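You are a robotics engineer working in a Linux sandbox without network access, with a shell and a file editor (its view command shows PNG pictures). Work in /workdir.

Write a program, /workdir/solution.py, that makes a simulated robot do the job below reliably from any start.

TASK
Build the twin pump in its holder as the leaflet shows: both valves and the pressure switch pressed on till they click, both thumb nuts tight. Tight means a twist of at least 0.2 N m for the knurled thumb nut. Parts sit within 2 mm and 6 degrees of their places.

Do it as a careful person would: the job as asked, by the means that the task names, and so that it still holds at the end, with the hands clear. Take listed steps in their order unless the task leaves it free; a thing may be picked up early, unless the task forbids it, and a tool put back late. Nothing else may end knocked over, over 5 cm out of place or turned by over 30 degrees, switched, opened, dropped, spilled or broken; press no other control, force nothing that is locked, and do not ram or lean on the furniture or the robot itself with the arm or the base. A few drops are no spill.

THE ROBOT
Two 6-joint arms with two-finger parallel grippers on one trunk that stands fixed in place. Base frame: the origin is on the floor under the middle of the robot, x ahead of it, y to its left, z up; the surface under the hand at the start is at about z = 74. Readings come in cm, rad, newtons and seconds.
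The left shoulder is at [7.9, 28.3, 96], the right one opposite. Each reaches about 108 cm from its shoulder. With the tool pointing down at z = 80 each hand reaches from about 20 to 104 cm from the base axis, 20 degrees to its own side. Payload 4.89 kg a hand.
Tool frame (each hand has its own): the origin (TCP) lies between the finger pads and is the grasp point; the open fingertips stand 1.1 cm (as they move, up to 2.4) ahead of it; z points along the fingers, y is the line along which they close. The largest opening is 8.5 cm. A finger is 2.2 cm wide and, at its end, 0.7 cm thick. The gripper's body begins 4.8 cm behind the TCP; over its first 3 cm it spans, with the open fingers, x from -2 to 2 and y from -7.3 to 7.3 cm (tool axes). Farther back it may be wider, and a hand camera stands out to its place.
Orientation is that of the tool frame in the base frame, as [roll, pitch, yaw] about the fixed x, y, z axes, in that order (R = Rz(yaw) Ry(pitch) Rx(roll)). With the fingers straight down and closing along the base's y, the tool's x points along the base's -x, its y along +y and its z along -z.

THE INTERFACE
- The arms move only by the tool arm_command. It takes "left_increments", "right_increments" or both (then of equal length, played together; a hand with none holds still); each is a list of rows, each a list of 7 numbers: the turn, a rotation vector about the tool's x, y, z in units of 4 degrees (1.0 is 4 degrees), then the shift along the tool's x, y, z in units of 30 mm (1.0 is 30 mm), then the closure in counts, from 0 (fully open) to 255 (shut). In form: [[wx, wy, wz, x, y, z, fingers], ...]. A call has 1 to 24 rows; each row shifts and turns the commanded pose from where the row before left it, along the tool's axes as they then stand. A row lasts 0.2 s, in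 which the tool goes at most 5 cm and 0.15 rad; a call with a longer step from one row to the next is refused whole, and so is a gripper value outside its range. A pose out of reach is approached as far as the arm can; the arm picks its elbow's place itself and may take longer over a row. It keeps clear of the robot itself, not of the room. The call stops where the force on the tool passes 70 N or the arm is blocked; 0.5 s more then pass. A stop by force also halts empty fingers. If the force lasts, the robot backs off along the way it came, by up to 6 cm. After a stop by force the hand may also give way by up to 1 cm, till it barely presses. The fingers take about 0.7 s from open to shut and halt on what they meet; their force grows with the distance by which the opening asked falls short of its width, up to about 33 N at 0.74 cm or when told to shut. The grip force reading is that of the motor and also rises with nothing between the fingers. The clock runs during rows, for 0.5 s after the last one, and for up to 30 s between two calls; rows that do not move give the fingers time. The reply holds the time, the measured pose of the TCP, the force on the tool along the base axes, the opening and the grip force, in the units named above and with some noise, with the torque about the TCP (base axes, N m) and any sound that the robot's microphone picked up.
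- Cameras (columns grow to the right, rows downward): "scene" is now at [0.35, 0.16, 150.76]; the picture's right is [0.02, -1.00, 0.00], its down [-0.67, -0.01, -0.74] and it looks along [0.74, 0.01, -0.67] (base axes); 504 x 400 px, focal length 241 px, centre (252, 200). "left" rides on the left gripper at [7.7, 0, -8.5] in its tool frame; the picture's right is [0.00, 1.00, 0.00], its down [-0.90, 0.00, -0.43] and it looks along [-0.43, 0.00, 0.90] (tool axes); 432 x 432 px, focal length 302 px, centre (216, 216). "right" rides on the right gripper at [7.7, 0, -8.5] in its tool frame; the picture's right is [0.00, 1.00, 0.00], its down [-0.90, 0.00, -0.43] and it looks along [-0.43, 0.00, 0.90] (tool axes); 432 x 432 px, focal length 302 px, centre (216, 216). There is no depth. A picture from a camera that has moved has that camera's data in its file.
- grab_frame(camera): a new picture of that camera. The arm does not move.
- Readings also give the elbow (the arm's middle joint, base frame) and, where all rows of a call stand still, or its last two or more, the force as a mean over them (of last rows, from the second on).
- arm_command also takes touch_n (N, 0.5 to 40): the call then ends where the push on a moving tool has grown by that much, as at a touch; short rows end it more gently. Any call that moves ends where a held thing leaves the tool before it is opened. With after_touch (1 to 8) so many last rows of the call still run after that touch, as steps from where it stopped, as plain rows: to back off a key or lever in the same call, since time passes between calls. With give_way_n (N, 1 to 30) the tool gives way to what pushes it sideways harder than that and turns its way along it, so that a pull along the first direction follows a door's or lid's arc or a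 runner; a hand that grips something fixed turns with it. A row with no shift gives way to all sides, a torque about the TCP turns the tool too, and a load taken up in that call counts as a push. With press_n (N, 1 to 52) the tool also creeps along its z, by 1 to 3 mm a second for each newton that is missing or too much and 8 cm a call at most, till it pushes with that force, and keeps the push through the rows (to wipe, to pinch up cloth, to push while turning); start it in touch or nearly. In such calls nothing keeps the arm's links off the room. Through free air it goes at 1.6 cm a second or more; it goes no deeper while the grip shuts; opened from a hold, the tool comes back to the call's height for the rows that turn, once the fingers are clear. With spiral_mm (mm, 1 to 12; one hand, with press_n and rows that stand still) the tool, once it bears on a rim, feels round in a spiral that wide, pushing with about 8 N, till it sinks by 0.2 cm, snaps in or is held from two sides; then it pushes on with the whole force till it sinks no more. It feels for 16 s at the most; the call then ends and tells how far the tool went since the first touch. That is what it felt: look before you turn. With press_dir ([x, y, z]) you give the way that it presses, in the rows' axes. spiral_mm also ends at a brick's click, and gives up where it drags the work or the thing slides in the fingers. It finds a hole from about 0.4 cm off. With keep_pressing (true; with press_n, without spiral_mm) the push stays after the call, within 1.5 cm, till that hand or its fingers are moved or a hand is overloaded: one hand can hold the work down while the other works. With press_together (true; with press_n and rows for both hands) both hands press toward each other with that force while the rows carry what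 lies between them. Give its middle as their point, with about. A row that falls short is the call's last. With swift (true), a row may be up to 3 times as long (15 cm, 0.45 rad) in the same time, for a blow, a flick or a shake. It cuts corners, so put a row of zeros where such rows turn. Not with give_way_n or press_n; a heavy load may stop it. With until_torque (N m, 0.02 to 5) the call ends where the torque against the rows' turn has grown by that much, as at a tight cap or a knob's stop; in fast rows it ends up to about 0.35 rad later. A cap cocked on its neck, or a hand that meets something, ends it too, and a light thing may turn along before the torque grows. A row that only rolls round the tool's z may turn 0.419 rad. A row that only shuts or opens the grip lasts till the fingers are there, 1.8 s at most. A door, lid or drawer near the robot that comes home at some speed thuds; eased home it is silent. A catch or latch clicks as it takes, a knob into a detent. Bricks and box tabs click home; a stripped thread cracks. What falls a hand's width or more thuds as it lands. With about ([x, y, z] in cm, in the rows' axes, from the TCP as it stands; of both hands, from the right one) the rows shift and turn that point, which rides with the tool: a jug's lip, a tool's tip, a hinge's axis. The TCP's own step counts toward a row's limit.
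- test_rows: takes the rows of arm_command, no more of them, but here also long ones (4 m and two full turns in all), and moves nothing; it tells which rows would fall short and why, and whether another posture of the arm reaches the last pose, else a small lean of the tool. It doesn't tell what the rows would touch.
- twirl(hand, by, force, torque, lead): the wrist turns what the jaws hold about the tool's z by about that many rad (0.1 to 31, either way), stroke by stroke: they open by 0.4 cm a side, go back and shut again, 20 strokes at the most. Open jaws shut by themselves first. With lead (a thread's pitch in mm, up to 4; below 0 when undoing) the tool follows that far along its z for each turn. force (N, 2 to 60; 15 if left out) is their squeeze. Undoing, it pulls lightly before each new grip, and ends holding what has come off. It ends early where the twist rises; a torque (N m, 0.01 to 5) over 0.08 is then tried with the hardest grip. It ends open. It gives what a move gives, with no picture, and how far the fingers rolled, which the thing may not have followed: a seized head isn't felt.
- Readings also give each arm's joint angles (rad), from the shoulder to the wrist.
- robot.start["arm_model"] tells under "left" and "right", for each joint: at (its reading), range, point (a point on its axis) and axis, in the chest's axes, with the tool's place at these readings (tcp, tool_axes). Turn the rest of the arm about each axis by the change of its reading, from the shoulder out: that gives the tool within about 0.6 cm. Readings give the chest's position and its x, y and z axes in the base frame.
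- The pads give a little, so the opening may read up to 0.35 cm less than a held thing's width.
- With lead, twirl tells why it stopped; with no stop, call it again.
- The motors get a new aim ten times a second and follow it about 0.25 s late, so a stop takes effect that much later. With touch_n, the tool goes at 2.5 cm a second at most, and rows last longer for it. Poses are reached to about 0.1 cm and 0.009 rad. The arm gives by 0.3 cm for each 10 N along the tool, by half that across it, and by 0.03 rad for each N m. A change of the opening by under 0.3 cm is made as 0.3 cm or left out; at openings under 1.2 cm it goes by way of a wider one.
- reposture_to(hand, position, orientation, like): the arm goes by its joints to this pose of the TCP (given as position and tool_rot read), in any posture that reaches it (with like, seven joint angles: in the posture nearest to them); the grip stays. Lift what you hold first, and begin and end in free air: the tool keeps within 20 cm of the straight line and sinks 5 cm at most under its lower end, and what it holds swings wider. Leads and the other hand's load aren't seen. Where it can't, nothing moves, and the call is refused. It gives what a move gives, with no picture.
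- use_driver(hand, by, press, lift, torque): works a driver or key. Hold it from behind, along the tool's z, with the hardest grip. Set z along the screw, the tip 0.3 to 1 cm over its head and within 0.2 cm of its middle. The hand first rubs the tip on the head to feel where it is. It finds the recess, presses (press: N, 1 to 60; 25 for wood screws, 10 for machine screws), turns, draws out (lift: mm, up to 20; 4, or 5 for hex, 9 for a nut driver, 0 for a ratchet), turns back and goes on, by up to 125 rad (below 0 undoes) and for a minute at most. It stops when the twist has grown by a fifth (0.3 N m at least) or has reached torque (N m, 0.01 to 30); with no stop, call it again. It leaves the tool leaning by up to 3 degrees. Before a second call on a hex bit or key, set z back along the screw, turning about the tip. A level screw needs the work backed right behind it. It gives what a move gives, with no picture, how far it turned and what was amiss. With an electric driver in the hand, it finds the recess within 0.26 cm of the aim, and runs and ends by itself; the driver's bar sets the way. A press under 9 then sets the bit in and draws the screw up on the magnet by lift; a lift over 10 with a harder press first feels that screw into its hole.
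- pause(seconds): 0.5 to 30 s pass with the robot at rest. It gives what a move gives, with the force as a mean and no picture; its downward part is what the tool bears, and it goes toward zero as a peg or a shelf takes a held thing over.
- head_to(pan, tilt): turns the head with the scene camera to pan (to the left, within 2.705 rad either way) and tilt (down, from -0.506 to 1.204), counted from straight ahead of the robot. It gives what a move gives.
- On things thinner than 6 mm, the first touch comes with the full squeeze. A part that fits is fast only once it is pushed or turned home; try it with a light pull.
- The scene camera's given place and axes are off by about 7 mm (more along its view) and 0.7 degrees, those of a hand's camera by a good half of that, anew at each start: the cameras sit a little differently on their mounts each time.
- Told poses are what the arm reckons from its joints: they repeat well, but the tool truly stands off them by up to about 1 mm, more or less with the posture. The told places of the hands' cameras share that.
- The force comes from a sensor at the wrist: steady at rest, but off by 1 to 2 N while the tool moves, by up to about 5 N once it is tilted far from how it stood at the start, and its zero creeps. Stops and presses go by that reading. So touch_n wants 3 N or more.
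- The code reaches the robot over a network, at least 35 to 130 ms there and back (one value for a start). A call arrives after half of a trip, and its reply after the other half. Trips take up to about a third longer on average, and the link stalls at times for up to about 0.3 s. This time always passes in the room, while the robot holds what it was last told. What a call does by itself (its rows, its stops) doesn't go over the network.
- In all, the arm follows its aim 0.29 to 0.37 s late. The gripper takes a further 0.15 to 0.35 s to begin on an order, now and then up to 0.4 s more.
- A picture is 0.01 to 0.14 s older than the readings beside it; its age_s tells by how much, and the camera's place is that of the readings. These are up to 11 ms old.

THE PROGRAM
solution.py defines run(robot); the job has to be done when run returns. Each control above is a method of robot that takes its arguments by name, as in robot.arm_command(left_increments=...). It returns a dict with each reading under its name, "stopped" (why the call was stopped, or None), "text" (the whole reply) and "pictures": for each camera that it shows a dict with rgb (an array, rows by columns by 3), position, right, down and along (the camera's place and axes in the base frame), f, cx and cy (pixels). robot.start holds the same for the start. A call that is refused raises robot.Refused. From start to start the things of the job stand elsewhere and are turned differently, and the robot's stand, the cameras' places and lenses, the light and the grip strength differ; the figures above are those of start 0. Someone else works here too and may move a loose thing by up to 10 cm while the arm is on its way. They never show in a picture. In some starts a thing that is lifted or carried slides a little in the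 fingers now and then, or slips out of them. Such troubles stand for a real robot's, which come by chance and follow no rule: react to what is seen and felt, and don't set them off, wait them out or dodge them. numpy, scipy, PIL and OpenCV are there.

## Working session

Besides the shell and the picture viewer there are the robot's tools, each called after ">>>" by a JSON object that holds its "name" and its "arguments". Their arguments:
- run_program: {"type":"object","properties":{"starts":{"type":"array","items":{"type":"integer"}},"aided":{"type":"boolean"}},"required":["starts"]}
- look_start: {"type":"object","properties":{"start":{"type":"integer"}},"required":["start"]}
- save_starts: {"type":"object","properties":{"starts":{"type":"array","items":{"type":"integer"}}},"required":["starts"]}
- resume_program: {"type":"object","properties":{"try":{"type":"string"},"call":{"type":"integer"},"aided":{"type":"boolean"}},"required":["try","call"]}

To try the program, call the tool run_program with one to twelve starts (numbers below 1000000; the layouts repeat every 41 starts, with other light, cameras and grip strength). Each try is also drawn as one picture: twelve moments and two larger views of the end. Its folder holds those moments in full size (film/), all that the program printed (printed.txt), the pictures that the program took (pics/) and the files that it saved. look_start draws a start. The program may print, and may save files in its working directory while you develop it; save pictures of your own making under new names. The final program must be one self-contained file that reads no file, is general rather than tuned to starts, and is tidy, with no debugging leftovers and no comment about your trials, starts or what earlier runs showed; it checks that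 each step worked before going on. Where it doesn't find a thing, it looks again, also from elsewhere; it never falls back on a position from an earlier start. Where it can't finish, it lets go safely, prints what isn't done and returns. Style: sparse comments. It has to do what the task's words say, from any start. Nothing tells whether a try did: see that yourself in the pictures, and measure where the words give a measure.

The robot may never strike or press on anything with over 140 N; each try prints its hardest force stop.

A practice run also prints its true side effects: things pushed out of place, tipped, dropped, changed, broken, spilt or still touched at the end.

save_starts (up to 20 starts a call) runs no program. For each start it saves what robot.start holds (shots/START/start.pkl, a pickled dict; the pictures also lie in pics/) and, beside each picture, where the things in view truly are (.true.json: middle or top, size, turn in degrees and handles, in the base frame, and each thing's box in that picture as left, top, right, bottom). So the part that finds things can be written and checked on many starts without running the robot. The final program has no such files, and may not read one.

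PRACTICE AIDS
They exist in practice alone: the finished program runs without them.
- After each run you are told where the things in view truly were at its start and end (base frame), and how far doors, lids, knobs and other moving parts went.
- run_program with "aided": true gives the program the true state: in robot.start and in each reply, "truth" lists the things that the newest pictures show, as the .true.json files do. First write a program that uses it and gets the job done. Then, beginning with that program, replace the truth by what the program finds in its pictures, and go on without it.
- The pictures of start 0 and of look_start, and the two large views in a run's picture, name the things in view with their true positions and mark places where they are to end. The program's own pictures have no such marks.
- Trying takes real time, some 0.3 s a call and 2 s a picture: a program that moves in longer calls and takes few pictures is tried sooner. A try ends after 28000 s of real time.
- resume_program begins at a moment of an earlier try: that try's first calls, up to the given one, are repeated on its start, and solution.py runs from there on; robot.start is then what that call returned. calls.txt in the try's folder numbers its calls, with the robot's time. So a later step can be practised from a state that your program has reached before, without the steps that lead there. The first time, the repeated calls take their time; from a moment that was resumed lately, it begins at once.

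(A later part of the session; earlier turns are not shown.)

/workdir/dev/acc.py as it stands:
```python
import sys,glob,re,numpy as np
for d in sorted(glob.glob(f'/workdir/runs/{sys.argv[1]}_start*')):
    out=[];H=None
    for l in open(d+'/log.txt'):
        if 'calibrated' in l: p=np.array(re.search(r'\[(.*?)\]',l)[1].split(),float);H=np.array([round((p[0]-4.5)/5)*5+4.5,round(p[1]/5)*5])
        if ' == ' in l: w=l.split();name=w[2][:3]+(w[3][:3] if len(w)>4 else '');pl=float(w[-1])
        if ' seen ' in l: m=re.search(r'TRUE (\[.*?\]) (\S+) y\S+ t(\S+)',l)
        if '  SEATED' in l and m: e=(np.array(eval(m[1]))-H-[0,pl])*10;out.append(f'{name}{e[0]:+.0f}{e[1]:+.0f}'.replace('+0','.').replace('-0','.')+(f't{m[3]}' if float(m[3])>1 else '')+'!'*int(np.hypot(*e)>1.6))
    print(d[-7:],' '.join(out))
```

>>> {"name": "run_program", "arguments": {"starts": [4,7,12,15,19,23,27,29,1], "aided": true}}

```text
start 4: the program ran to its end; ended at 1554 s after 636 calls; force stops 0; side effects: none; picture: runs/023_start4/film.png
truly, at the start (base frame, cm): twin motor unit middle [92.1, 24.0, 80.9], turned -87.0 degrees; brass drive hub middle [92.0, 40.2, 74.8], turned 117.0 degrees; hub bearing middle [75.6, -2.1, 74.4], turned 141.0 degrees; wobble plate middle [74.1, 37.3, 74.8], turned 113.0 degrees; twin pump diaphragm middle [70.8, 21.7, 74.6], turned -20.0 degrees; valve plate middle [87.0, 5.1, 74.7], turned -140.0 degrees; brass drive hub middle [82.2, 24.1, 74.8], turned 180.0 degrees; hub bearing middle [48.2, 6.6, 74.4], turned 76.0 degrees; wobble plate middle [61.3, 33.5, 74.8], turned -170.0 degrees; twin pump diaphragm middle [83.1, 35.3, 74.6], turned 67.0 degrees; valve plate middle [56.6, -4.8, 74.7], turned -178.0 degrees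; drive housing middle [62.5, -23.2, 75.8], turned -140.0 degrees; head gasket middle [91.4, -23.2, 75.9], turned -90.0 degrees; twin pump head middle [76.0, -18.5, 75.6], turned -88.0 degrees; umbrella valve middle [64.7, -11.3, 74.8], turned -78.0 degrees; knurled thumb nut middle [54.1, 5.3, 74.7], turned -75.0 degrees
truly, at the end (base frame, cm): twin motor unit middle [69.5, 5.0, 81.7], turned -90.0 degrees; drive housing middle [69.5, 5.0, 82.9], turned -89.0 degrees; head gasket middle [69.5, 5.0, 84.9], turned -89.0 degrees; twin pump head middle [69.5, 5.0, 86.6], turned -89.0 degrees; knurled thumb nut middle [69.4, 11.8, 88.0], turned -79.0 degrees; knurled thumb nut middle [69.5, -1.8, 88.0], turned -92.0 degrees; pressure switch middle [69.5, 5.0, 88.6], turned 10.0 degrees
The pump is built.

start 7: the program ran to its end; ended at 1553 s after 650 calls; force stops 0; side effects: none; picture: runs/023_start7/film.png
truly, at the start (base frame, cm): twin motor unit middle [94.6, 35.7, 80.9], turned -118.0 degrees; brass drive hub middle [83.5, 37.4, 74.8], turned -154.0 degrees; hub bearing middle [65.8, 39.3, 74.4], turned 127.0 degrees; wobble plate middle [94.6, 16.3, 74.8], turned 108.0 degrees; twin pump diaphragm middle [64.0, 23.2, 74.6], turned 32.0 degrees; valve plate middle [84.0, 27.7, 74.7], turned 167.0 degrees; brass drive hub middle [74.7, 20.1, 74.8], turned -143.0 degrees; hub bearing middle [77.2, 28.6, 74.4], turned 22.0 degrees; wobble plate middle [63.2, 5.3, 74.8], turned 0.0 degrees; twin pump diaphragm middle [81.2, 0.7, 74.6], turned -51.0 degrees; valve plate middle [54.8, 9.9, 74.7], turned -90.0 degrees; drive housing middle [56.6, -16.1, 75.8], turned -20.0 degrees; head gasket middle [94.1, -20.4, 75.9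], turned -91.0 degrees; twin pump head middle [76.2, -23.4, 75.6], turned -101.0 degrees; umbrella valve middle [67.4, -0.1, 74.8], turned -69.0 degrees; knurled thumb nut middle [65.0, 13.2, 74.7], turned 74.0 degrees
truly, at the end (base frame, cm): twin motor unit middle [74.5, 5.0, 81.7], turned -90.0 degrees; drive housing middle [74.5, 5.0, 82.9], turned 90.0 degrees; head gasket middle [74.4, 5.0, 84.9], turned -90.0 degrees; twin pump head middle [74.4, 5.0, 86.6], turned -89.0 degrees; knurled thumb nut middle [74.4, 11.8, 88.0], turned 12.0 degrees; knurled thumb nut middle [74.5, -1.8, 88.0], turned -61.0 degrees; pressure switch middle [74.4, 5.0, 88.6], turned -52.0 degrees
The pump is built.

start 12: the program ran to its end; ended at 1715 s after 777 calls; force stops 0; side effects: none; picture: runs/023_start12/film.png
truly, at the start (base frame, cm): twin motor unit middle [78.1, 32.5, 80.9], turned 172.0 degrees; brass drive hub middle [88.1, 5.9, 74.8], turned -42.0 degrees; hub bearing middle [94.6, 28.1, 74.4], turned 115.0 degrees; wobble plate middle [63.0, 14.2, 74.8], turned -98.0 degrees; twin pump diaphragm middle [54.4, 12.2, 74.6], turned -12.0 degrees; valve plate middle [79.0, 7.7, 74.7], turned 116.0 degrees; brass drive hub middle [87.5, 21.0, 74.8], turned 55.0 degrees; hub bearing middle [71.1, 40.5, 74.4], turned -17.0 degrees; wobble plate middle [89.4, 12.7, 74.8], turned -16.0 degrees; twin pump diaphragm middle [79.2, 21.1, 74.6], turned -109.0 degrees; valve plate middle [82.7, -1.3, 74.7], turned 143.0 degrees; drive housing middle [56.6, -11.4, 75.8], turned -115.0 degrees; head gasket middle [86.7, -27.1, 75.9], turned -101.0 degrees; twin pump head middle [63.7, -32.3, 75.6], turned -8.0 degrees; umbrella valve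 middle [73.0, 7.4, 75.6], turned 110.0 degrees; knurled thumb nut middle [94.8, 17.8, 74.7], turned -4.0 degrees
truly, at the end (base frame, cm): twin motor unit middle [69.5, 0.0, 81.7], turned 90.0 degrees; drive housing middle [69.5, 0.0, 82.9], turned -89.0 degrees; head gasket middle [69.5, 0.0, 84.9], turned -90.0 degrees; twin pump head middle [69.5, 0.0, 86.6], turned 90.0 degrees; knurled thumb nut middle [69.5, -6.8, 88.0], turned -87.0 degrees; knurled thumb nut middle [69.4, 6.8, 88.0], turned -89.0 degrees; pressure switch middle [69.5, 0.0, 88.6], turned 138.0 degrees
The pump is built.

start 15: the program ran to its end; ended at 1743 s after 704 calls; force stops 0; side effects: none; picture: runs/023_start15/film.png
truly, at the start (base frame, cm): twin motor unit middle [90.8, 21.0, 80.9], turned -97.0 degrees; brass drive hub middle [76.0, 23.0, 74.8], turned 130.0 degrees; hub bearing middle [61.0, 6.7, 74.4], turned -17.0 degrees; wobble plate middle [82.0, 6.8, 74.8], turned 111.0 degrees; twin pump diaphragm middle [69.3, 23.6, 74.6], turned 78.0 degrees; valve plate middle [56.7, -9.0, 74.7], turned 22.0 degrees; brass drive hub middle [82.4, 20.6, 74.8], turned 101.0 degrees; hub bearing middle [60.2, 26.5, 74.4], turned 175.0 degrees; wobble plate middle [57.0, 19.1, 74.8], turned 104.0 degrees; twin pump diaphragm middle [71.8, 7.7, 74.6], turned 48.0 degrees; valve plate middle [67.8, -16.1, 74.7], turned -1.0 degrees; drive housing middle [67.1, -30.3, 75.8], turned -87.0 degrees; head gasket middle [89.8, -29.2, 75.9], turned -88.0 degrees; twin pump head middle [76.0, -28.5, 75.6], turned -88.0 degrees; umbrella valve middle [85.6, -46.5, 74.8], turned 119.0 degrees; knurled thumb nut middle [98.7, 25.7, 74.7], turned 129.0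 degrees
truly, at the end (base frame, cm): twin motor unit middle [69.5, -5.0, 81.7], turned -90.0 degrees; drive housing middle [69.5, -5.1, 82.9], turned -90.0 degrees; head gasket middle [69.5, -5.1, 84.9], turned -90.0 degrees; twin pump head middle [69.4, -5.0, 86.6], turned -90.0 degrees; knurled thumb nut middle [69.5, -11.8, 88.0], turned 64.0 degrees; knurled thumb nut middle [69.5, 1.8, 88.0], turned -119.0 degrees; pressure switch middle [69.4, -5.0, 88.6], turned 102.0 degrees
The pump is built.

start 19: the program ran to its end; ended at 1625 s after 676 calls; force stops 0; side effects: none; picture: runs/023_start19/film.png
truly, at the start (base frame, cm): twin motor unit middle [84.6, 26.1, 80.9], turned -69.0 degrees; hub bearing middle [66.6, 9.8, 74.4], turned -156.0 degrees; wobble plate middle [94.3, 9.8, 74.8], turned 100.0 degrees; twin pump diaphragm middle [69.6, 32.7, 74.6], turned -29.0 degrees; valve plate middle [57.5, 11.4, 74.7], turned 128.0 degrees; brass drive hub middle [75.4, -10.0, 74.8], turned -92.0 degrees; hub bearing middle [64.5, 26.5, 74.4], turned -89.0 degrees; wobble plate middle [71.7, 24.9, 74.8], turned -21.0 degrees; twin pump diaphragm middle [76.9, 5.6, 74.6], turned -77.0 degrees; valve plate middle [56.4, -12.1, 74.7], turned -3.0 degrees; drive housing middle [55.8, -32.2, 75.8], turned 74.0 degrees; head gasket middle [91.6, -32.2, 75.9], turned -94.0 degrees; twin pump head middle [71.0, -29.6, 75.6], turned 62.0 degrees; umbrella valve middle [86.8, -28.8, 75.3], turned -94.0 degrees; knurled thumb nut middle [83.2, 7.2, 74.7], turned 74.0 degrees; knurled thumb nut middle [64.8, -4.8, 74.8], turned 86.0 degrees
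truly, at the end (base frame, cm): twin motor unit middle [69.5, -5.0, 81.7], turned -91.0 degrees; twin pump diaphragm middle [69.5, -7.8, 84.4], turned -78.0 degrees; twin pump diaphragm middle [69.5, -2.2, 84.4], turned -51.0 degrees; valve plate middle [69.5, -2.2, 84.9], turned 26.0 degrees; drive housing middle [69.5, -5.0, 82.9], turned 90.0 degrees; head gasket middle [69.5, -5.0, 84.9], turned -90.0 degrees; twin pump head middle [69.6, -5.0, 86.6], turned 90.0 degrees; umbrella valve middle [69.5, -7.8, 86.0], turned -37.0 degrees; knurled thumb nut middle [69.5, -11.8, 88.0], turned 73.0 degrees; umbrella valve middle [69.5, -2.2, 86.0], turned 39.0 degrees; knurled thumb nut middle [69.6, 1.8, 88.0], turned 107.0 degrees; pressure switch middle [69.6, -5.0, 88.6], turned -78.0 degrees
The pump is built.

start 23: the program ran to its end; ended at 1212 s after 611 calls; force stops 0; side effects: tp nut1 is still touched; picture: runs/023_start23/film.png
truly, at the start (base frame, cm): twin motor unit middle [94.8, 34.8, 80.9], turned -106.0 degrees; brass drive hub middle [84.9, 39.4, 74.8], turned -128.0 degrees; hub bearing middle [66.0, 41.9, 74.4], turned -2.0 degrees; wobble plate middle [55.3, 18.0, 74.8], turned 26.0 degrees; twin pump diaphragm middle [80.7, 29.4, 74.6], turned 81.0 degrees; valve plate middle [53.9, -8.0, 74.7], turned 92.0 degrees; hub bearing middle [68.6, -8.5, 74.4], turned 148.0 degrees; wobble plate middle [72.1, 28.2, 74.8], turned -137.0 degrees; twin pump diaphragm middle [76.9, 37.5, 74.6], turned -58.0 degrees; valve plate middle [81.9, -6.4, 74.7], turned -53.0 degrees; drive housing middle [70.4, -23.2, 75.8], turned 87.0 degrees; head gasket middle [106.6, -17.3, 75.9], turned -85.0 degrees; twin pump head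 middle [81.6, -26.2, 75.6], turned -79.0 degrees; umbrella valve middle [73.4, 8.9, 74.8], turned -38.0 degrees; knurled thumb nut middle [74.8, 20.4, 74.7], turned -48.0 degrees; umbrella valve middle [94.5, -7.2, 74.8], turned -163.0 degrees
truly, at the end (base frame, cm): twin motor unit middle [74.5, -0.1, 81.7], turned -91.0 degrees; drive housing middle [74.5, -0.1, 82.9], turned 89.0 degrees; twin pump head middle [74.5, -0.1, 86.7], turned -91.0 degrees; knurled thumb nut middle [74.8, 20.4, 74.7], turned -48.0 degrees; knurled thumb nut middle [67.2, 7.4, 76.7], turned 55.0 degrees
Stopped: there is no room to put a part down. Not done: thumb nut, thumb nut, pressure swi

start 27: the program ran to its end; ended at 1671 s after 723 calls; force stops 0; side effects: none; picture: runs/023_start27/film.png
truly, at the start (base frame, cm): twin motor unit middle [93.1, 18.1, 80.9], turned 77.0 degrees; brass drive hub middle [65.4, 4.7, 74.8], turned -117.0 degrees; hub bearing middle [80.1, 3.0, 74.4], turned 62.0 degrees; wobble plate middle [68.0, -6.6, 74.8], turned 103.0 degrees; twin pump diaphragm middle [103.0, 21.2, 74.6], turned -2.0 degrees; valve plate middle [85.5, -6.5, 74.7], turned -5.0 degrees; brass drive hub middle [85.7, 9.0, 74.8], turned -103.0 degrees; hub bearing middle [76.4, 16.4, 74.4], turned -130.0 degrees; wobble plate middle [62.5, 19.4, 74.8], turned 159.0 degrees; twin pump diaphragm middle [85.9, -17.1, 74.6], turned 15.0 degrees; valve plate middle [81.4, -28.1, 74.7], turned -82.0 degrees; drive housing middle [66.8, -38.7, 75.8], turned -85.0 degrees; head gasket middle [97.7, -34.0, 75.9], turned -100.0 degrees; twin pump head middle [79.5, -47.3, 75.6], turned -100.0 degrees; umbrella valve middle [74.7, -19.2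, 74.8], turned 158.0 degrees; knurled thumb nut middle [63.9, -15.5, 74.7], turned 48.0 degrees
truly, at the end (base frame, cm): twin motor unit middle [74.5, -10.0, 81.7], turned 89.0 degrees; twin pump diaphragm middle [74.5, -12.8, 84.4], turned -38.0 degrees; valve plate middle [74.6, -7.2, 84.9], turned -51.0 degrees; twin pump diaphragm middle [74.6, -7.2, 84.4], turned 52.0 degrees; drive housing middle [74.6, -10.0, 82.9], turned -91.0 degrees; twin pump head middle [74.5, -10.0, 86.6], turned -91.0 degrees; knurled thumb nut middle [74.6, -3.2, 88.0], turned 50.0 degrees; knurled thumb nut middle [74.4, -16.8, 88.0], turned 68.0 degrees; pressure switch middle [74.5, -10.0, 88.6], turned 49.0 degrees
The pump is built.

start 29: the program ran to its end; ended at 1787 s after 730 calls; force stops 0; side effects: none; picture: runs/023_start29/film.png
truly, at the start (base frame, cm): twin motor unit middle [85.4, 29.8, 80.9], turned -6.0 degrees; brass drive hub middle [84.2, -12.4, 74.8], turned 70.0 degrees; hub bearing middle [46.7, 26.7, 74.4], turned -74.0 degrees; wobble plate middle [55.2, -8.5, 74.8], turned -26.0 degrees; twin pump diaphragm middle [44.5, 3.4, 74.6], turned 145.0 degrees; valve plate middle [69.7, 22.5, 74.7], turned 9.0 degrees; brass drive hub middle [63.9, 11.5, 74.8], turned -2.0 degrees; hub bearing middle [76.3, 10.1, 74.4], turned -139.0 degrees; wobble plate middle [61.4, 26.8, 74.8], turned -171.0 degrees; twin pump diaphragm middle [57.3, 3.4, 74.6], turned 159.0 degrees; valve plate middle [77.7, -6.6, 74.7], turned -95.0 degrees; drive housing middle [46.8, -27.1, 75.8], turned 24.0 degrees; head gasket middle [90.5, -28.6, 75.9], turned -90.0 degrees; twin pump head middle [68.7, -29.8, 75.6], turned -69.0 degrees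; umbrella valve middle [62.4, -9.8, 74.8], turned 5.0 degrees; knurled thumb nut middle [83.0, 6.6, 74.7], turned -130.0 degrees
truly, at the end (base frame, cm): twin motor unit middle [69.5, -5.0, 81.7], turned -90.0 degrees; drive housing middle [69.5, -4.9, 82.9], turned 90.0 degrees; head gasket middle [69.5, -4.9, 84.9], turned -90.0 degrees; twin pump head middle [69.4, -4.9, 86.6], turned -90.0 degrees; knurled thumb nut middle [69.5, 1.8, 88.0], turned -146.0 degrees; knurled thumb nut middle [69.5, -11.8, 88.0], turned 133.0 degrees; pressure switch middle [69.4, -4.9, 88.6], turned 73.0 degrees
The pump is built.

start 1: the program ran to its end; ended at 1695 s after 711 calls; force stops 0; side effects: none; picture: runs/023_start1/film.png
truly, at the start (base frame, cm): twin motor unit middle [84.1, 28.1, 80.9], turned 72.0 degrees; brass drive hub middle [92.7, -0.7, 74.8], turned -153.0 degrees; hub bearing middle [50.3, 15.8, 74.4], turned 27.0 degrees; wobble plate middle [82.5, 12.7, 74.8], turned 167.0 degrees; twin pump diaphragm middle [67.9, 31.1, 74.6], turned -92.0 degrees; valve plate middle [68.8, 18.5, 74.7], turned 61.0 degrees; brass drive hub middle [71.5, -19.4, 74.8], turned -68.0 degrees; hub bearing middle [61.7, 31.0, 74.4], turned -170.0 degrees; wobble plate middle [94.8, 11.8, 74.8], turned -15.0 degrees; twin pump diaphragm middle [55.6, 3.3, 74.6], turned -81.0 degrees; valve plate middle [61.1, 12.3, 74.7], turned -122.0 degrees; drive housing middle [60.4, -30.4, 75.8], turned 23.0 degrees; head gasket middle [91.9, -31.6, 75.9], turned -88.0 degrees; twin pump head middle [75.9, -30.1, 75.6], turned -93.0 degrees; knurled thumb nut middle [58.3, -13.3, 74.7], turned -3.0 degrees; umbrella valve middle [90.1, -10.3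, 74.8], turned 124.0 degrees
truly, at the end (base frame, cm): twin motor unit middle [69.5, -5.1, 81.7], turned 89.0 degrees; twin pump diaphragm middle [69.5, -7.8, 84.4], turned -147.0 degrees; valve plate middle [69.5, -7.9, 84.9], turned 52.0 degrees; twin pump diaphragm middle [69.6, -2.3, 84.4], turned -62.0 degrees; valve plate middle [69.6, -2.3, 84.9], turned -153.0 degrees; drive housing middle [69.5, -5.1, 82.9], turned 89.0 degrees; head gasket middle [69.5, -5.1, 84.9], turned -91.0 degrees; twin pump head middle [69.5, -5.1, 86.6], turned -91.0 degrees; umbrella valve middle [69.6, -2.3, 86.0], turned -96.0 degrees; knurled thumb nut middle [69.4, -11.9, 88.0], turned -2.0 degrees; umbrella valve middle [69.5, -7.9, 86.0], turned 160.0 degrees; knurled thumb nut middle [69.6, 1.7, 88.0], turned -86.0 degrees; pressure switch middle [69.5, -5.1, 88.6], turned 43.0 degrees
The pump is built.
```

```bash
cd /workdir; cat dev/lg; grep -n "" runs/023_start23/log.txt | tail -42 | cut -c1-220
```

```text
#!/bin/bash
cat /workdir/runs/$1/log.txt | sed 's/  */ /g; s/\[ /[/g; s/ \]/]/g; s/stopped in row [0-9]* ([a-z]* hand): //; s/; the commanded pose is now the measured one//' | cut -c1-${2:-200}
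150:978#494  grasp umbrella valve right c1.5 [ 85.96 -18.05  77.13] y53.0 l[0. 0.] open2.8 square
151:988#499  held 178 [-0.03  0.    3.11] up[0. 0.] y-15.0 w 1.12
152:993#502  hover 179  world [80.95 -2.84 87.33] y14.6 t0.2 TRUE [80.9, -2.9] 87.3 y-125 t1
153:999#506  lower ok [-0.01 -0.01  0.14] F [-0.6 -0.9  1.3]
154:1002#507    ! right  snap  [74.51 -2.88 88.31] y90.1 l[-0.5  0. ] 1.16 [-3.61 -2.24 17.61]
155:1003#508  press 20 [74.51 -2.87 88.33] [ 0.05  0.02 -0.12] [-0.8 -0.6  3.3]
156:1013#514  seen [180, 181] umbrella valve  [74.54 -2.82 85.24] y88.4 t0.0 s0.69 TRUE [74.5, -2.9] 85.2 y-124 t0
157:1013#514  SEATED [-0.01 -0.01  0.06] y-1.5 t0.0
158:1013#514 == gasket 0
159:1019#518  seat 182 [74.53 -0.08 84.66] y89.6 t0.0 moved [ 0.04 -0.01 -0.09]
160:1026#522  seen [184, 185] gasket  [106.7  -17.31  75.71] y94.8 t0.0 s0.77 TRUE [106.6, -17.3] 75.7 y-85 t0
161:1026#522  grasp gasket right c7.2 [106.04 -17.36  77.71] y4.8 l[ -0. -42.] open3.0 CROOKED
162:1036#527  held 187 [0.83 0.   1.96] up[-38.3  -0. ] y0.0 w 1.16
163:1047#532  set down [ 83.58 -38.69  78.58] y-30.1 l[  0.  -41.8]
164:1054#536  seen [188, 189] gasket  [ 86.08 -40.02  74.  ] y59.5 t0.0 s0.67 TRUE [86.0, -40.0] 74.0 y-120 t0
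165:1054#536  grasp gasket right c2.5 [ 86.08 -40.02  76.52] y-30.5 l[0. 0.] open3.0 square
166:1065#541  held 191 [ 0.   -0.    2.45] up[0. 0.] y0.0 w 1.4
167:1071#544  hover 192  world [81.47 -0.09 90.21] y89.4 t0.3 TRUE [81.5, -0.1] 90.2 y-91 t0
168:1078#546  lower ok [-0.    0.04  0.82] F [-0.4 -0.9  4.2]
169:1087#552  seen [193, 194] gasket  [74.52 -0.09 84.85] y89.6 t0.0 s0.67 TRUE [74.5, -0.1] 84.7 y-91 t0
170:1087#552  SEATED [0.02 0.   0.01] y0.2 t0.0
171:1087#552 == pump head 0
172:1095#556  seat 195 [74.54 -0.05 85.17] y89.4 t0.0 moved [0.02 0.04 0.04]
173:1103#560  seen [197, 198] pump head  [ 81.64 -26.15  74.  ] y100.9 t0.0 s0.60 TRUE [81.6, -26.2] 74.0 y-79 t0
174:1103#560  grasp pump head right c1.5 [ 81.64 -26.15  78.72] y100.9 l[0. 0.] open3.5 square
175:1118#566  held 200 [0.   0.   4.62] up[0. 0.] y0.0 w 1.92
176:1125#570  hover 201  world [81.13 -0.19 90.36] y89.3 t0.0 TRUE [81.1, -0.2] 90.3 y-91 t0
177:1135#575  lower ok [ 0.01 -0.04 -0.04] F [-0.3 -0.2  0.7]
178:1145#581  seen [202, 203] pump head  [74.55 -0.02 85.06] y88.9 t0.0 s0.63 TRUE [74.5, -0.1] 85.1 y-91 t0
179:1145#581  SEATED [-0.    0.05 -0.25] y-0.1 t0.0
180:1145#581 == thumb nut 6.78
181:1154#585  seat 204 [74.72  6.73 87.41] y88.9 t0.0 moved [ 0.04 -0.03  0.09]
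182:1161#589  seen [206, 207] thumb nut  [60.54  3.   74.  ] y15.1 t0.0 s0.72 TRUE [60.5, 3.0] 74.0 y-169 t0
183:1161#589  grasp thumb nut right c1.2 [60.54  3.   76.83] y75.1 l[0. 0.] open4.2 square
184:1171#594  held 209 [-0.    0.    2.85] up[0. 0.] y-30.0 w 2.41
185:1175#596    ! right stopped in row 7 (right hand): the held thing left the tool; the commanded pose is now the measured one   [67.5   6.44 92.42] y87.6 l[-0.1 -0. ] 1.33 [-0.2 -0.2 -0.4]
186:1175#596 PRINT thumb nut: it slipped out of the fingers; trying again
187:1196#604  seen [210, 211, 212] thumb nut fell [67.25  7.39 75.39] y-176.1 t178.1 s0.66 TRUE [67.2, 7.4] 74.0 y64 t180
188:1196#604  grasp thumb nut left c7.5 [67.09  7.67 76.55] y-56.1 l[-1.4  1.3] open4.2 CROOKED
189:1210#610  held 214 [-0.32  0.    1.26] up[0. 0.] y30.0 w 2.44
190:1212#611 PRINT Stopped: there is no room to put a part down. Not done: thumb nut, thumb nut, pressure switch
191:1212#611 END cpu 88
```

```bash
cd /workdir && for d in runs/023_*; do echo "## $d"; grep -h "PRINT\|STUCK\|NOT SEATED\|thud\|SLID\|END\|TOUCH\|None" $d/log.txt | cut -c1-150; done
```

```text
## runs/023_start1
296#157  hover 70 SLID [-0.14  0.    7.55] up[ 0. -0.] y-0.0 world [76.19 -4.82 79.7 ] y89.9 t0.0 TRUE [76.1, -4.8] 79.6 y90 t1
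575#302  hover 119 SLID [ 0.09 -0.    2.75] up[0. 0.] y15.0 world [76.05 -2.16 84.38] y-14.9 t0.1 TRUE [76.0, -2.2] 84.3 y145 t0
822#423 PRINT diaphragm: it slipped out of the fingers; trying again
909#469 PRINT valve plate: it slipped out of the fingers; trying again
1685#708 PRINT The pump is built.
1695#711 END cpu 81
## runs/023_start12
491#284  hover 122 SLID [ 0.09 -0.    2.83] up[-0.  0.] y15.0 world [76.17  2.76 84.18] y-15.6 t0.1 TRUE [76.1, 2.8] 84.2 y-68 t2
1706#775 PRINT The pump is built.
1715#777 END cpu 97
## runs/023_start15
227#109 PRINT motor unit: it slipped out of the fingers; trying again
240#116  seen [46, 47, 48] motor unit fell None TRUE [89.0, 16.3] 74.0 y-100 t0
449#213 PRINT bearing: it slipped out of the fingers; trying again
1732#701 PRINT The pump is built.
1743#704 END cpu 119
## runs/023_start19
358#184    ! left stopped in row 8 (left hand): the held thing left the tool; the commanded pose is now the measured one thud  [63.48 -0.44 88.58] y-8
358#184 PRINT bearing: it slipped out of the fingers; trying again
374#191  seen [73, 74, 75] bearing fell None TRUE [65.1, 5.6] 74.0 y160 t0
706#358 PRINT diaphragm: it slipped out of the fingers; trying again
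1616#674 PRINT The pump is built.
1625#676 END cpu 85
## runs/023_start23
357#175 PRINT bearing: it is not where it was; trying again
364#179  seen [72, 73] bearing  None TRUE [62.1, -1.6] 74.0 y155 t0
751#374  NOT SEATED [-0.05  0.04  0.38] y-2.0 t0.0
764#380 PRINT diaphragm: the fingers missed it; trying again
1175#596 PRINT thumb nut: it slipped out of the fingers; trying again
1212#611 PRINT Stopped: there is no room to put a part down. Not done: thumb nut, thumb nut, pressure switch
1212#611 END cpu 88
## runs/023_start27
1663#721 PRINT The pump is built.
1671#723 END cpu 88
## runs/023_start29
217#107  seen [45, 46] drive hub  None TRUE [91.6, -11.9] 74.0 y72 t0
403#205 PRINT bearing: it slipped out of the fingers; trying again
417#212  seen [82, 83, 84] bearing fell None TRUE [50.7, 18.4] 74.0 y-79 t0
1044#537 PRINT pump head: it has turned in the fingers; trying again
1074#552 PRINT pump head: it slipped out of the fingers; trying again
1089#559  seen [201, 202, 203] pump head fell None TRUE [56.7, -5.2] 74.0 y-87 t0
1434#641    ! left stopped in row 15 (left hand): the held thing left the tool; the commanded pose is now the measured one thud  [77.42 -7.05 89.82] y
1434#641 PRINT thumb nut: it slipped out of the fingers; trying again
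1451#648  seen [232, 233, 234] thumb nut fell None TRUE [79.0, -2.1] 74.0 y113 t0
1779#728 PRINT The pump is built.
1787#730 END cpu 119
## runs/023_start4
1546#634 PRINT The pump is built.
1554#636 END cpu 74
## runs/023_start7
1543#647 PRINT The pump is built.
1553#650 END cpu 77
```

```bash
cd /workdir && dev/lg 023_start23 170 | sed -n '/^7[0-9][0-9]#/p'; echo; dev/lg 023_start29 170 | sed -n '/== pump head/,/== thumb/p'; echo; dev/lg 023_start15 170 | sed -n '/== motor/,/== drive hub/p'; python3 dev/acc.py 023 2>&1 | tail -30
```

```text
706#353 seen [132, 133] diaphragm [76.91 37.45 74.] y-14.8 t0.0 s0.65 TRUE [76.9, 37.5] 74.0 y-58 t0
706#353 grasp diaphragm left c1.2 [76.91 37.45 76.98] y-44.8 l[0. 0.] open3.0 square
715#358 held 135 [-0.05 -0. 2.96] up[0. 0.] y-30.0 w 1.33
722#361 hover 136 world [81.14 -2.72 86.5] y-59.4 t0.2 TRUE [81.1, -2.6] 86.5 y-103 t0
740#366 ! left it sank and bears again, or is held from two sides [74.54 -3.06 86.68] y-89.8 l[0.1 0.4] 1.33 [-1.49 -0.43 8.26]
741#367 SPIRAL 8 [74.55 -3.06 87.07] [-0.09 -0.26 -0.08] [-0.3 -0.2 0.]
742#368 lower ok [-0.12 -0.33 -0.08] F [-0.2 -0.3 1.3]
751#374 seen [137, 138] diaphragm [74.5 -2.95 84.07] y88.2 t0.0 s0.63 TRUE [74.5, -3.0] 83.8 y-101 t0
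751#374 NOT SEATED [-0.05 0.04 0.38] y-2.0 t0.0
751#374 grasp diaphragm left c1.9 [74.5 -2.95 87.17] y-76.8 l[0. 0.] open3.0 square
764#380 PRINT diaphragm: the fingers missed it; trying again
771#384 seen [140, 141] diaphragm [74.56 -3.01 83.72] y98.4 t0.0 s0.70 TRUE [74.5, -3.0] 83.8 y-101 t0
771#384 SEATED [-0.01 0.04 0.01] y8.2 t0.0
771#384 == valve plate 2.8
777#388 seat 142 [74.55 2.62 84.16] y90.2 t0.0 moved [-0.03 0.02 -0.04]
797#395 seen [144, 145] valve plate [81.93 -6.39 74.] y-4.1 t0.0 s0.65 TRUE [81.9, -6.4] 74.0 y-53 t0
797#395 grasp valve plate right c3.7 [82.39 -6.92 76.81] y130.9 l[0. 0.] open6.2 square

1011#521 == pump head 0
1020#525 seat 190 [69.5 -4.91 85.14] y91.0 t0.0 moved [-0.02 -0. 0.01]
1027#529 seen [192, 193] pump head [68.71 -29.76 74.] y110.6 t0.0 s0.70 TRUE [68.7, -29.8] 74.0 y-69 t0
1027#529 grasp pump head right c1.2 [68.71 -29.76 78.72] y110.6 l[0. 0.] open3.5 square
1038#534 held 195 [-0.01 0. 4.79] up[0. 0.] y0.0 w 1.94
1044#537 PRINT pump head: it has turned in the fingers; trying again
1053#541 set down [54.11 -6.06 82.07] y100.0 l[0.2 -0.1]
1059#545 seen [197, 198] pump head [54.13 -6.06 74.] y95.3 t0.0 s0.67 TRUE [54.1, -6.1] 74.0 y-85 t0
1059#545 grasp pump head right c1.0 [54.13 -6.06 78.72] y95.3 l[0. 0.] open3.5 square
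1071#550 held 200 [-0.05 0. 4.72] up[0. 0.] y0.0 w 1.94
1074#552 ! right the held thing left the tool [58.46 -5.68 87.45] y93.5 l[0.2 -0.1] 0.91 [0.3 0.5 0.2]
1074#552 PRINT pump head: it slipped out of the fingers; trying again
1089#559 seen [201, 202, 203] pump head fell None TRUE [56.7, -5.2] 74.0 y-87 t0
1117#566 found 204 206 pump head [57. -5.] 0.67
1132#573 seen [207, 208, 209] pump head fell [56.74 -5.23 74.] y93.4 t0.0 s0.66 TRUE [56.7, -5.2] 74.0 y-87 t0
1132#573 grasp pump head right c1.1 [56.74 -5.23 78.72] y93.4 l[0. 0.] open3.5 square
1155#578 held 211 [0.04 0. 4.74] up[0. 0.] y0.0 w 1.94
1160#581 hover 212 world [62.99 -5.02 90.42] y91.3 t0.2 TRUE [62.9, -5.0] 90.4 y-89 t0
1167#583 lower ok [0.01 0. -0.04] F [1.3 0.7 1.]
1176#589 seen [213, 214] pump head [69.46 -4.89 85.06] y90.9 t0.0 s0.66 TRUE [69.4, -4.9] 85.1 y-89 t0
1176#589 SEATED [0.01 0.02 -0.06] y-0.0 t0.0
1176#589 == thumb nut 6.78

196#96 == motor unit 0
196#96 seat 40 [69.45 -5.02 74.78] y89.8 t0.0 moved [0. 0. 0.]
213#102 seen [42, 43] motor unit [90.73 21. 74.] y83.3 t0.0 s0.61 TRUE [90.8, 21.0] 74.0 y-97 t0
213#102 grasp motor unit left c1.7 [90.73 21. 81.34] y-96.7 l[0. 0.] open6.8 square
222#107 held 45 [-0.06 0. 7.4] up[0. 0.] y-0.0 w 5.2
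227#109 ! left the held thing left the tool [82.78 7.24 84.28] y-92.9 l[0.1 -0.2] 4.24 [0. 1.1 1.]
227#109 PRINT motor unit: it slipped out of the fingers; trying again
240#116 seen [46, 47, 48] motor unit fell None TRUE [89.0, 16.3] 74.0 y-100 t0
265#123 found 49 51 motor unit [89. 16.] 0.48
277#129 seen [52, 53, 54] motor unit fell [89.01 16.29 74.] y79.8 t0.0 s0.66 TRUE [89.0, 16.3] 74.0 y-100 t0
277#129 grasp motor unit left c1.6 [89.01 16.29 81.34] y-100.2 l[0. 0.] open6.8 square
300#135 held 56 [-0. 0. 7.38] up[0. 0.] y-0.0 w 5.2
305#138 hover 57 world [75.96 -5.06 80.01] y89.7 t0.0 TRUE [76.0, -5.0] 80.0 y-90 t0
312#140 lower ok [-0.01 -0.07 0.02] F [-0.5 0.6 -1.6]
321#146 seen [58, 59] motor unit [69.42 -5.04 74.68] y89.9 t0.0 s0.69 TRUE [69.5, -5.0] 74.8 y-90 t0
321#146 SEATED [0.06 0. 0.05] y0.1 t0.0
321#146 == drive hub 2.8
_start1 motuni-1. drihub-1. drihub.. bea-1. bea.. wobpla.. wobpla.. drihou-1. dia-1. dia.+1 valpla.. valpla.-1 umbval.-1 umbval.-1 gas.. pumhea.-1 thunut+1. thunut+2-1! thunut-1-1 thunut-1-1
start12 motuni+1. drihub+1. drihub.. bea+1. bea+1. wobpla.+1 wobpla+1+1 drihou+1. dia+1. dia+1. valpla+1. valpla+1. umbval+1. umbval+1. gas+1. pumhea+1. thunut+1. thunut+1-1 thunut+1-1 thunut.. preswi.. preswi..
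start15 motuni.. drihub.. drihub-1. bea-1. bea.. wobpla.. wobpla.. drihou.. dia.. dia.+1 valpla.. valpla.-1 umbval+1. umbval.-1 gas.. pumhea.. thunut.. thunut.-1 thunut.-1 thunut-1. preswi-1-1 preswi-1.
start19 motuni.. drihub-1. drihub.. bea.. bea.. wobpla.. wobpla.. drihou.+1 dia.+1 dia.+1 valpla-1. valpla.+1 umbval-1. umbval.+1 gas.. pumhea.. thunut+1. thunut+1-1 thunut+1-1 thunut-1. preswi+1. preswi+1.
start23 motuni+1. drihub+1. drihub+1. bea+1. bea+1-1 wobpla+1. wobpla+1. drihou+1. dia+1. dia.-2! valpla.-2! valpla.-1 umbval+1-1 umbval.-1 gas.-1 pumhea.-1
start27 motuni.. drihub+1. drihub+1. bea+1. bea+1. wobpla+1. wobpla+1. drihou+1. dia.-1 dia+1-1 valpla.-1 valpla.-1 umbval+1. umbval+1. gas+1. pumhea+1. thunut.. thunut.. thunut-1. thunut-1. preswi+1. preswi..
start29 motuni-1. drihub-1. drihub.. bea-1. bea.-1 wobpla-1-1 wobpla.-1 drihou-1. dia-2.! dia.. valpla-2+1! valpla.+1 umbval-2+1! umbval.+1 gas.+1 pumhea-1+1 thunut-1. thunut.. thunut-1. thunut.. preswi-1+1 preswi-1+1
_start4 motuni+1. drihub.. drihub.. bea+1. bea+1. wobpla.. wobpla+1. drihou+1. dia+1. dia+1. valpla+1. valpla+1. umbval+1+1 umbval+1+1 gas+1. pumhea+1. thunut+1. thunut.-1 thunut+1. thunut.. preswi.+1 preswi..
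_start7 motuni.-1 drihub.-1 drihub.-1 bea+1-1 bea-1-1 wobpla.-1 wobpla.-2! drihou+1. dia+1. dia.. valpla+1-1 valpla.-1 umbval+1-2! umbval.-2! gas.-1 pumhea+1-1 thunut.-1 thunut+1-1 thunut.-1 thunut.. preswi-1. preswi-1.
```

```bash
cd /workdir && cat dev/x_flip.py; cat dev/sv.py; for d in runs/022_*; do echo "## $d"; grep "seen" $d/log.txt | grep -v " t0$" | sed 's/  */ /g' | cut -c1-130; done
```

```text
def upset(job,kind,goes):
    global grasp_options,PITCH_RANGE
    plain,PR=grasp_options,PITCH_RANGE
    def pitch_of(H): return np.arctan2(-H[0,2],-H[2,2])
    def wrong(thing,arms):
        for g in plain(thing,arms):
            p=pitch_of(inv(g.pose)@thing.pose)
            g.cost+=-2*abs(p)-10*abs(p-np.clip(p,*PR))+12*max(0,pi-max(abs(p-PR[0]),abs(p-PR[1])));yield g
    thing=None
    for go in range(goes+3):
        try:
            job.free_hands();thing=job.locate(kind,thing if thing in job.loose else None)
            t=min([x for x in _S['truth'] if {'thumb nut':'nut'}.get(kind.name,kind.name) in x['name']] or [dict(centre=[0,0,0],tilt=np.degrees(tilt_of(thing.pose)))],key=lambda x:norm(x['centre']-thing.middle))
            if goes==0 or t['tilt']>140: return
            grasp_options=wrong
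            try: job.pick(thing)
            finally: grasp_options=plain
            a=job.arms[0];p=pitch_of(a.hold);q=max(np.linspace(*PR,30),key=lambda q:abs(wrap(p-q)));PITCH_RANGE=(q,q)
            try: job.set_down(a)
            finally: PITCH_RANGE=PR
            goes-=1
        except Setback as e: print(f'{kind.name}: {e}; trying again')
def experiment(robot):
    job=Job(robot);job.survey();k=int(robot.start['left_position'][0]*100)
    for kind in (HUB,WOBBLE,DIAPHRAGM,VALVE,NUT,SWITCH,HOUSING,HEAD):
        log('== upset',kind.name)
        try: upset(job,kind,2)
        except Unfinished as e: print(str(e))
    job.stand_clear()
# usage: sv.py RUN n n n ... [z=2] : shows views with the believed things' edges
from lib import *
run=sys.argv[1];o=dict(a.split('=') for a in sys.argv[2:] if '=' in a);z=int(o.get('z',1));ims=[]
for n in [int(a) for a in sys.argv[2:] if '=' not in a]:
    v=newview(run,n);items=[]
    if 'e' in o:
        items=[edges_of(t,v) for t in v.pump+v.loose if (t.middle-v.eye)@v.pose[:3,2]>6]
        if v.load: items.append(edges_of(Thing(v.load,v.tool@v.hold),v))
    at=np.array(eval(o['at']),float) if 'at' in o else None
    ims.append(label(draw(v,items,z=z,crop=int(o['crop']) if 'crop' in o else None,at=at),f'{n} {v.tag} {v.cam}'))
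save('t',tile(ims,int(o.get('c',4))))
## runs/022_start5
185#97 seen [40, 41, 42] drive hub fell [73.97 9.83 75.06] y-178.5 t89.5 s0.60 TRUE [73.9, 10.6] 73.6 y0 t90
226#115 seen [45, 46, 47] drive hub fell [62.4 7.7 75.34] y100.7 t121.1 s0.60 TRUE [63.0, 7.8] 73.2 y88 t122
267#136 seen [52, 53, 54] wobble plate fell [56.42 7.72 75.84] y-169.9 t88.1 s0.57 TRUE [56.2, 8.4] 73.5 y-170 t90
303#153 seen [57, 58, 59] wobble plate fell [56.08 7.85 75.58] y-7.4 t179.4 s0.73 
311#157 seen [60, 61] diaphragm [62.26 -3.7 74. ] y-11.6 t0.0 s0.57 
347#174 seen [64, 65, 66] diaphragm fell [58.49 -2.26 75.2 ] y-76.4 t178.5 s0.70 
356#178 seen [67, 68] umbrella valve [ 88.13 -28.19 74.52] y4.0 t0.0 s0.67 
393#196 seen [71, 72, 73] umbrella valve fell [ 83.04 -39.8 75.64] y0.7 t179.6 s0.71 
402#200 seen [74, 75] thumb nut [68.63 10.13 74. ] y17.1 t0.0 s0.71 
446#220 seen [78, 79, 80] thumb nut fell [67.43 9.27 74. ] y-22.0 t0.0 s0.68 
483#237 seen [83, 84, 85] thumb nut fell [68.11 10.02 75.33] y176.0 t90.8 s0.48 
491#241 seen [86, 87] pressure switch [79.24 7.86 74. ] y14.1 t0.0 s0.74 
527#259 seen [90, 91, 92] pressure switch fell [80.57 7.61 75.57] y150.0 t88.9 s0.58 
561#276 seen [95, 96, 97] pressure switch fell [80.13 7.98 76.57] y-3.5 t179.6 s0.74 
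574#281 seen [98, 99] drive housing [ 62.72 -29.04 74. ] y42.6 t0.0 s0.68 
611#298 seen [102, 103, 104] drive housing fell None 
651#312 seen [108, 109, 110] drive housing fell [ 59.37 -32.65 74. ] y74.5 t0.0 s0.65 
697#329 seen [113, 114, 115] drive housing fell None 
732#341 seen [119, 120, 121] drive housing fell [ 60.73 -35.4 74. ] y100.5 t0.0 s0.67 
752#345 seen [122, 123] pump head [ 77.8 -28.26 74. ] y76.8 t0.0 s0.68 
787#361 seen [126, 127, 128] pump head fell None 
824#375 seen [132, 133, 134] pump head fell None 
845#381 seen [135, 136, 137] pump head fell None 
867#387 seen [138, 139, 140] pump head fell None 
962#444 seen [165, 166, 167] pump head fell [ 84.09 -16.99 75. ] y44.1 t0.0 s0.48 
991#454 seen [169, 170] pump head [ 84.24 -17.09 74.94] y44.9 t0.0 s0.54 
1017#464 seen [172, 173] pump head [ 84.25 -17.1 74.98] y44.8 t0.0 s0.50 
1045#474 seen [175, 176] pump head [ 84.3 -17.17 74.98] y45.9 t0.0 s0.50 
## runs/022_start7
190#97 seen [40, 41, 42] drive hub fell [73.93 19.87 75.01] y138.3 t90.0 s0.55 TRUE [74.5, 20.5] 73.6 y-42 t90
228#114 seen [45, 46, 47] drive hub fell [73.89 19.8 75.78] y-136.0 t179.3 s0.71 TRUE [73.9, 19.8] 74.0 y3 t180
273#135 seen [52, 53, 54] wobble plate fell [64.35 5.88 75.92] y-46.1 t91.0 s0.56 TRUE [63.8, 5.4] 73.3 y-45 t90
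309#152 seen [57, 58, 59] wobble plate fell [62.05 3.98 75.6 ] y-127.2 t179.1 s0.60 
318#156 seen [60, 61] diaphragm [81.18 0.76 74. ] y-16.8 t0.0 s0.68 
366#177 seen [64, 65, 66] diaphragm fell [ 74.47 -10.49 75.14] y-57.6 t175.9 s0.63 
374#181 seen [67, 68] umbrella valve [67.35 -0.09 74. ] y12.7 t0.0 s0.75 
388#187 seen [70, 71] umbrella valve [65.19 -1.4 74.06] y-82.4 t23.5 s0.75 
432#206 seen [74, 75, 76] umbrella valve fell [66.13 -2.05 75.18] y-78.9 t111.5 s0.55 
474#224 seen [79, 80, 81] umbrella valve fell [61.03 -9.66 75.19] y140.3 t111.6 s0.52 
483#228 seen [82, 83] thumb nut [65.02 13.22 74. ] y-11.2 t0.0 s0.75 
521#246 seen [86, 87, 88] thumb nut fell None 
551#260 seen [92, 93, 94] thumb nut fell None 
567#267 seen [95, 96, 97] thumb nut fell None 
581#274 seen [98, 99, 100] thumb nut fell None 
675#331 seen [125, 126, 127] thumb nut fell [63.87 13.75 75.35] y158.4 t91.1 s0.47 
705#345 seen [130, 131] pressure switch [83.06 11.23 74. ] y12.4 t0.0 s0.80 
745#363 seen [134, 135, 136] pressure switch fell [81.06 13.68 75.48] y171.3 t89.5 s0.58 
778#379 seen [139, 140, 141] pressure switch fell [81.89 16.27 76.52] y-7.5 t178.2 s0.70 
794#385 seen [142, 143] drive housing [ 56.64 -16.15 74. ] y160.1 t0.0 s0.71 
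830#402 seen [146, 147, 148] drive housing fell None 
868#416 seen [152, 153, 154] drive housing fell [ 53.21 -13.88 74. ] y141.9 t0.0 s0.71 
913#432 seen [157, 158, 159] drive housing fell None 
953#446 seen [163, 164, 165] drive housing fell [ 57.15 -15.3 74. ] y158.7 t0.0 s0.68 
973#450 seen [166, 167] pump head [ 76.23 -23.42 74. ] y78.3 t0.0 s0.67 
1008#467 seen [170, 171, 172] pump head fell None 
1046#481 seen [176, 177, 178] pump head fell None 
1071#488 seen [179, 180, 181] pump head fell None 
1090#494 seen [182, 183, 184] pump head fell None 
1190#549 seen [209, 210, 211] pump head fell [ 82.74 -12.74 74.95] y58.7 t0.0 s0.50 
1224#560 seen [213, 214] pump head [ 82.72 -12.72 74.99] y58.5 t0.0 s0.51 
1266#574 seen [216, 217] pump head [ 82.76 -12.77 74.93] y59.1 t0.0 s0.54 
1294#585 seen [219, 220] pump head [ 82.72 -12.75 74.96] y58.5 t0.0 s0.53 
```

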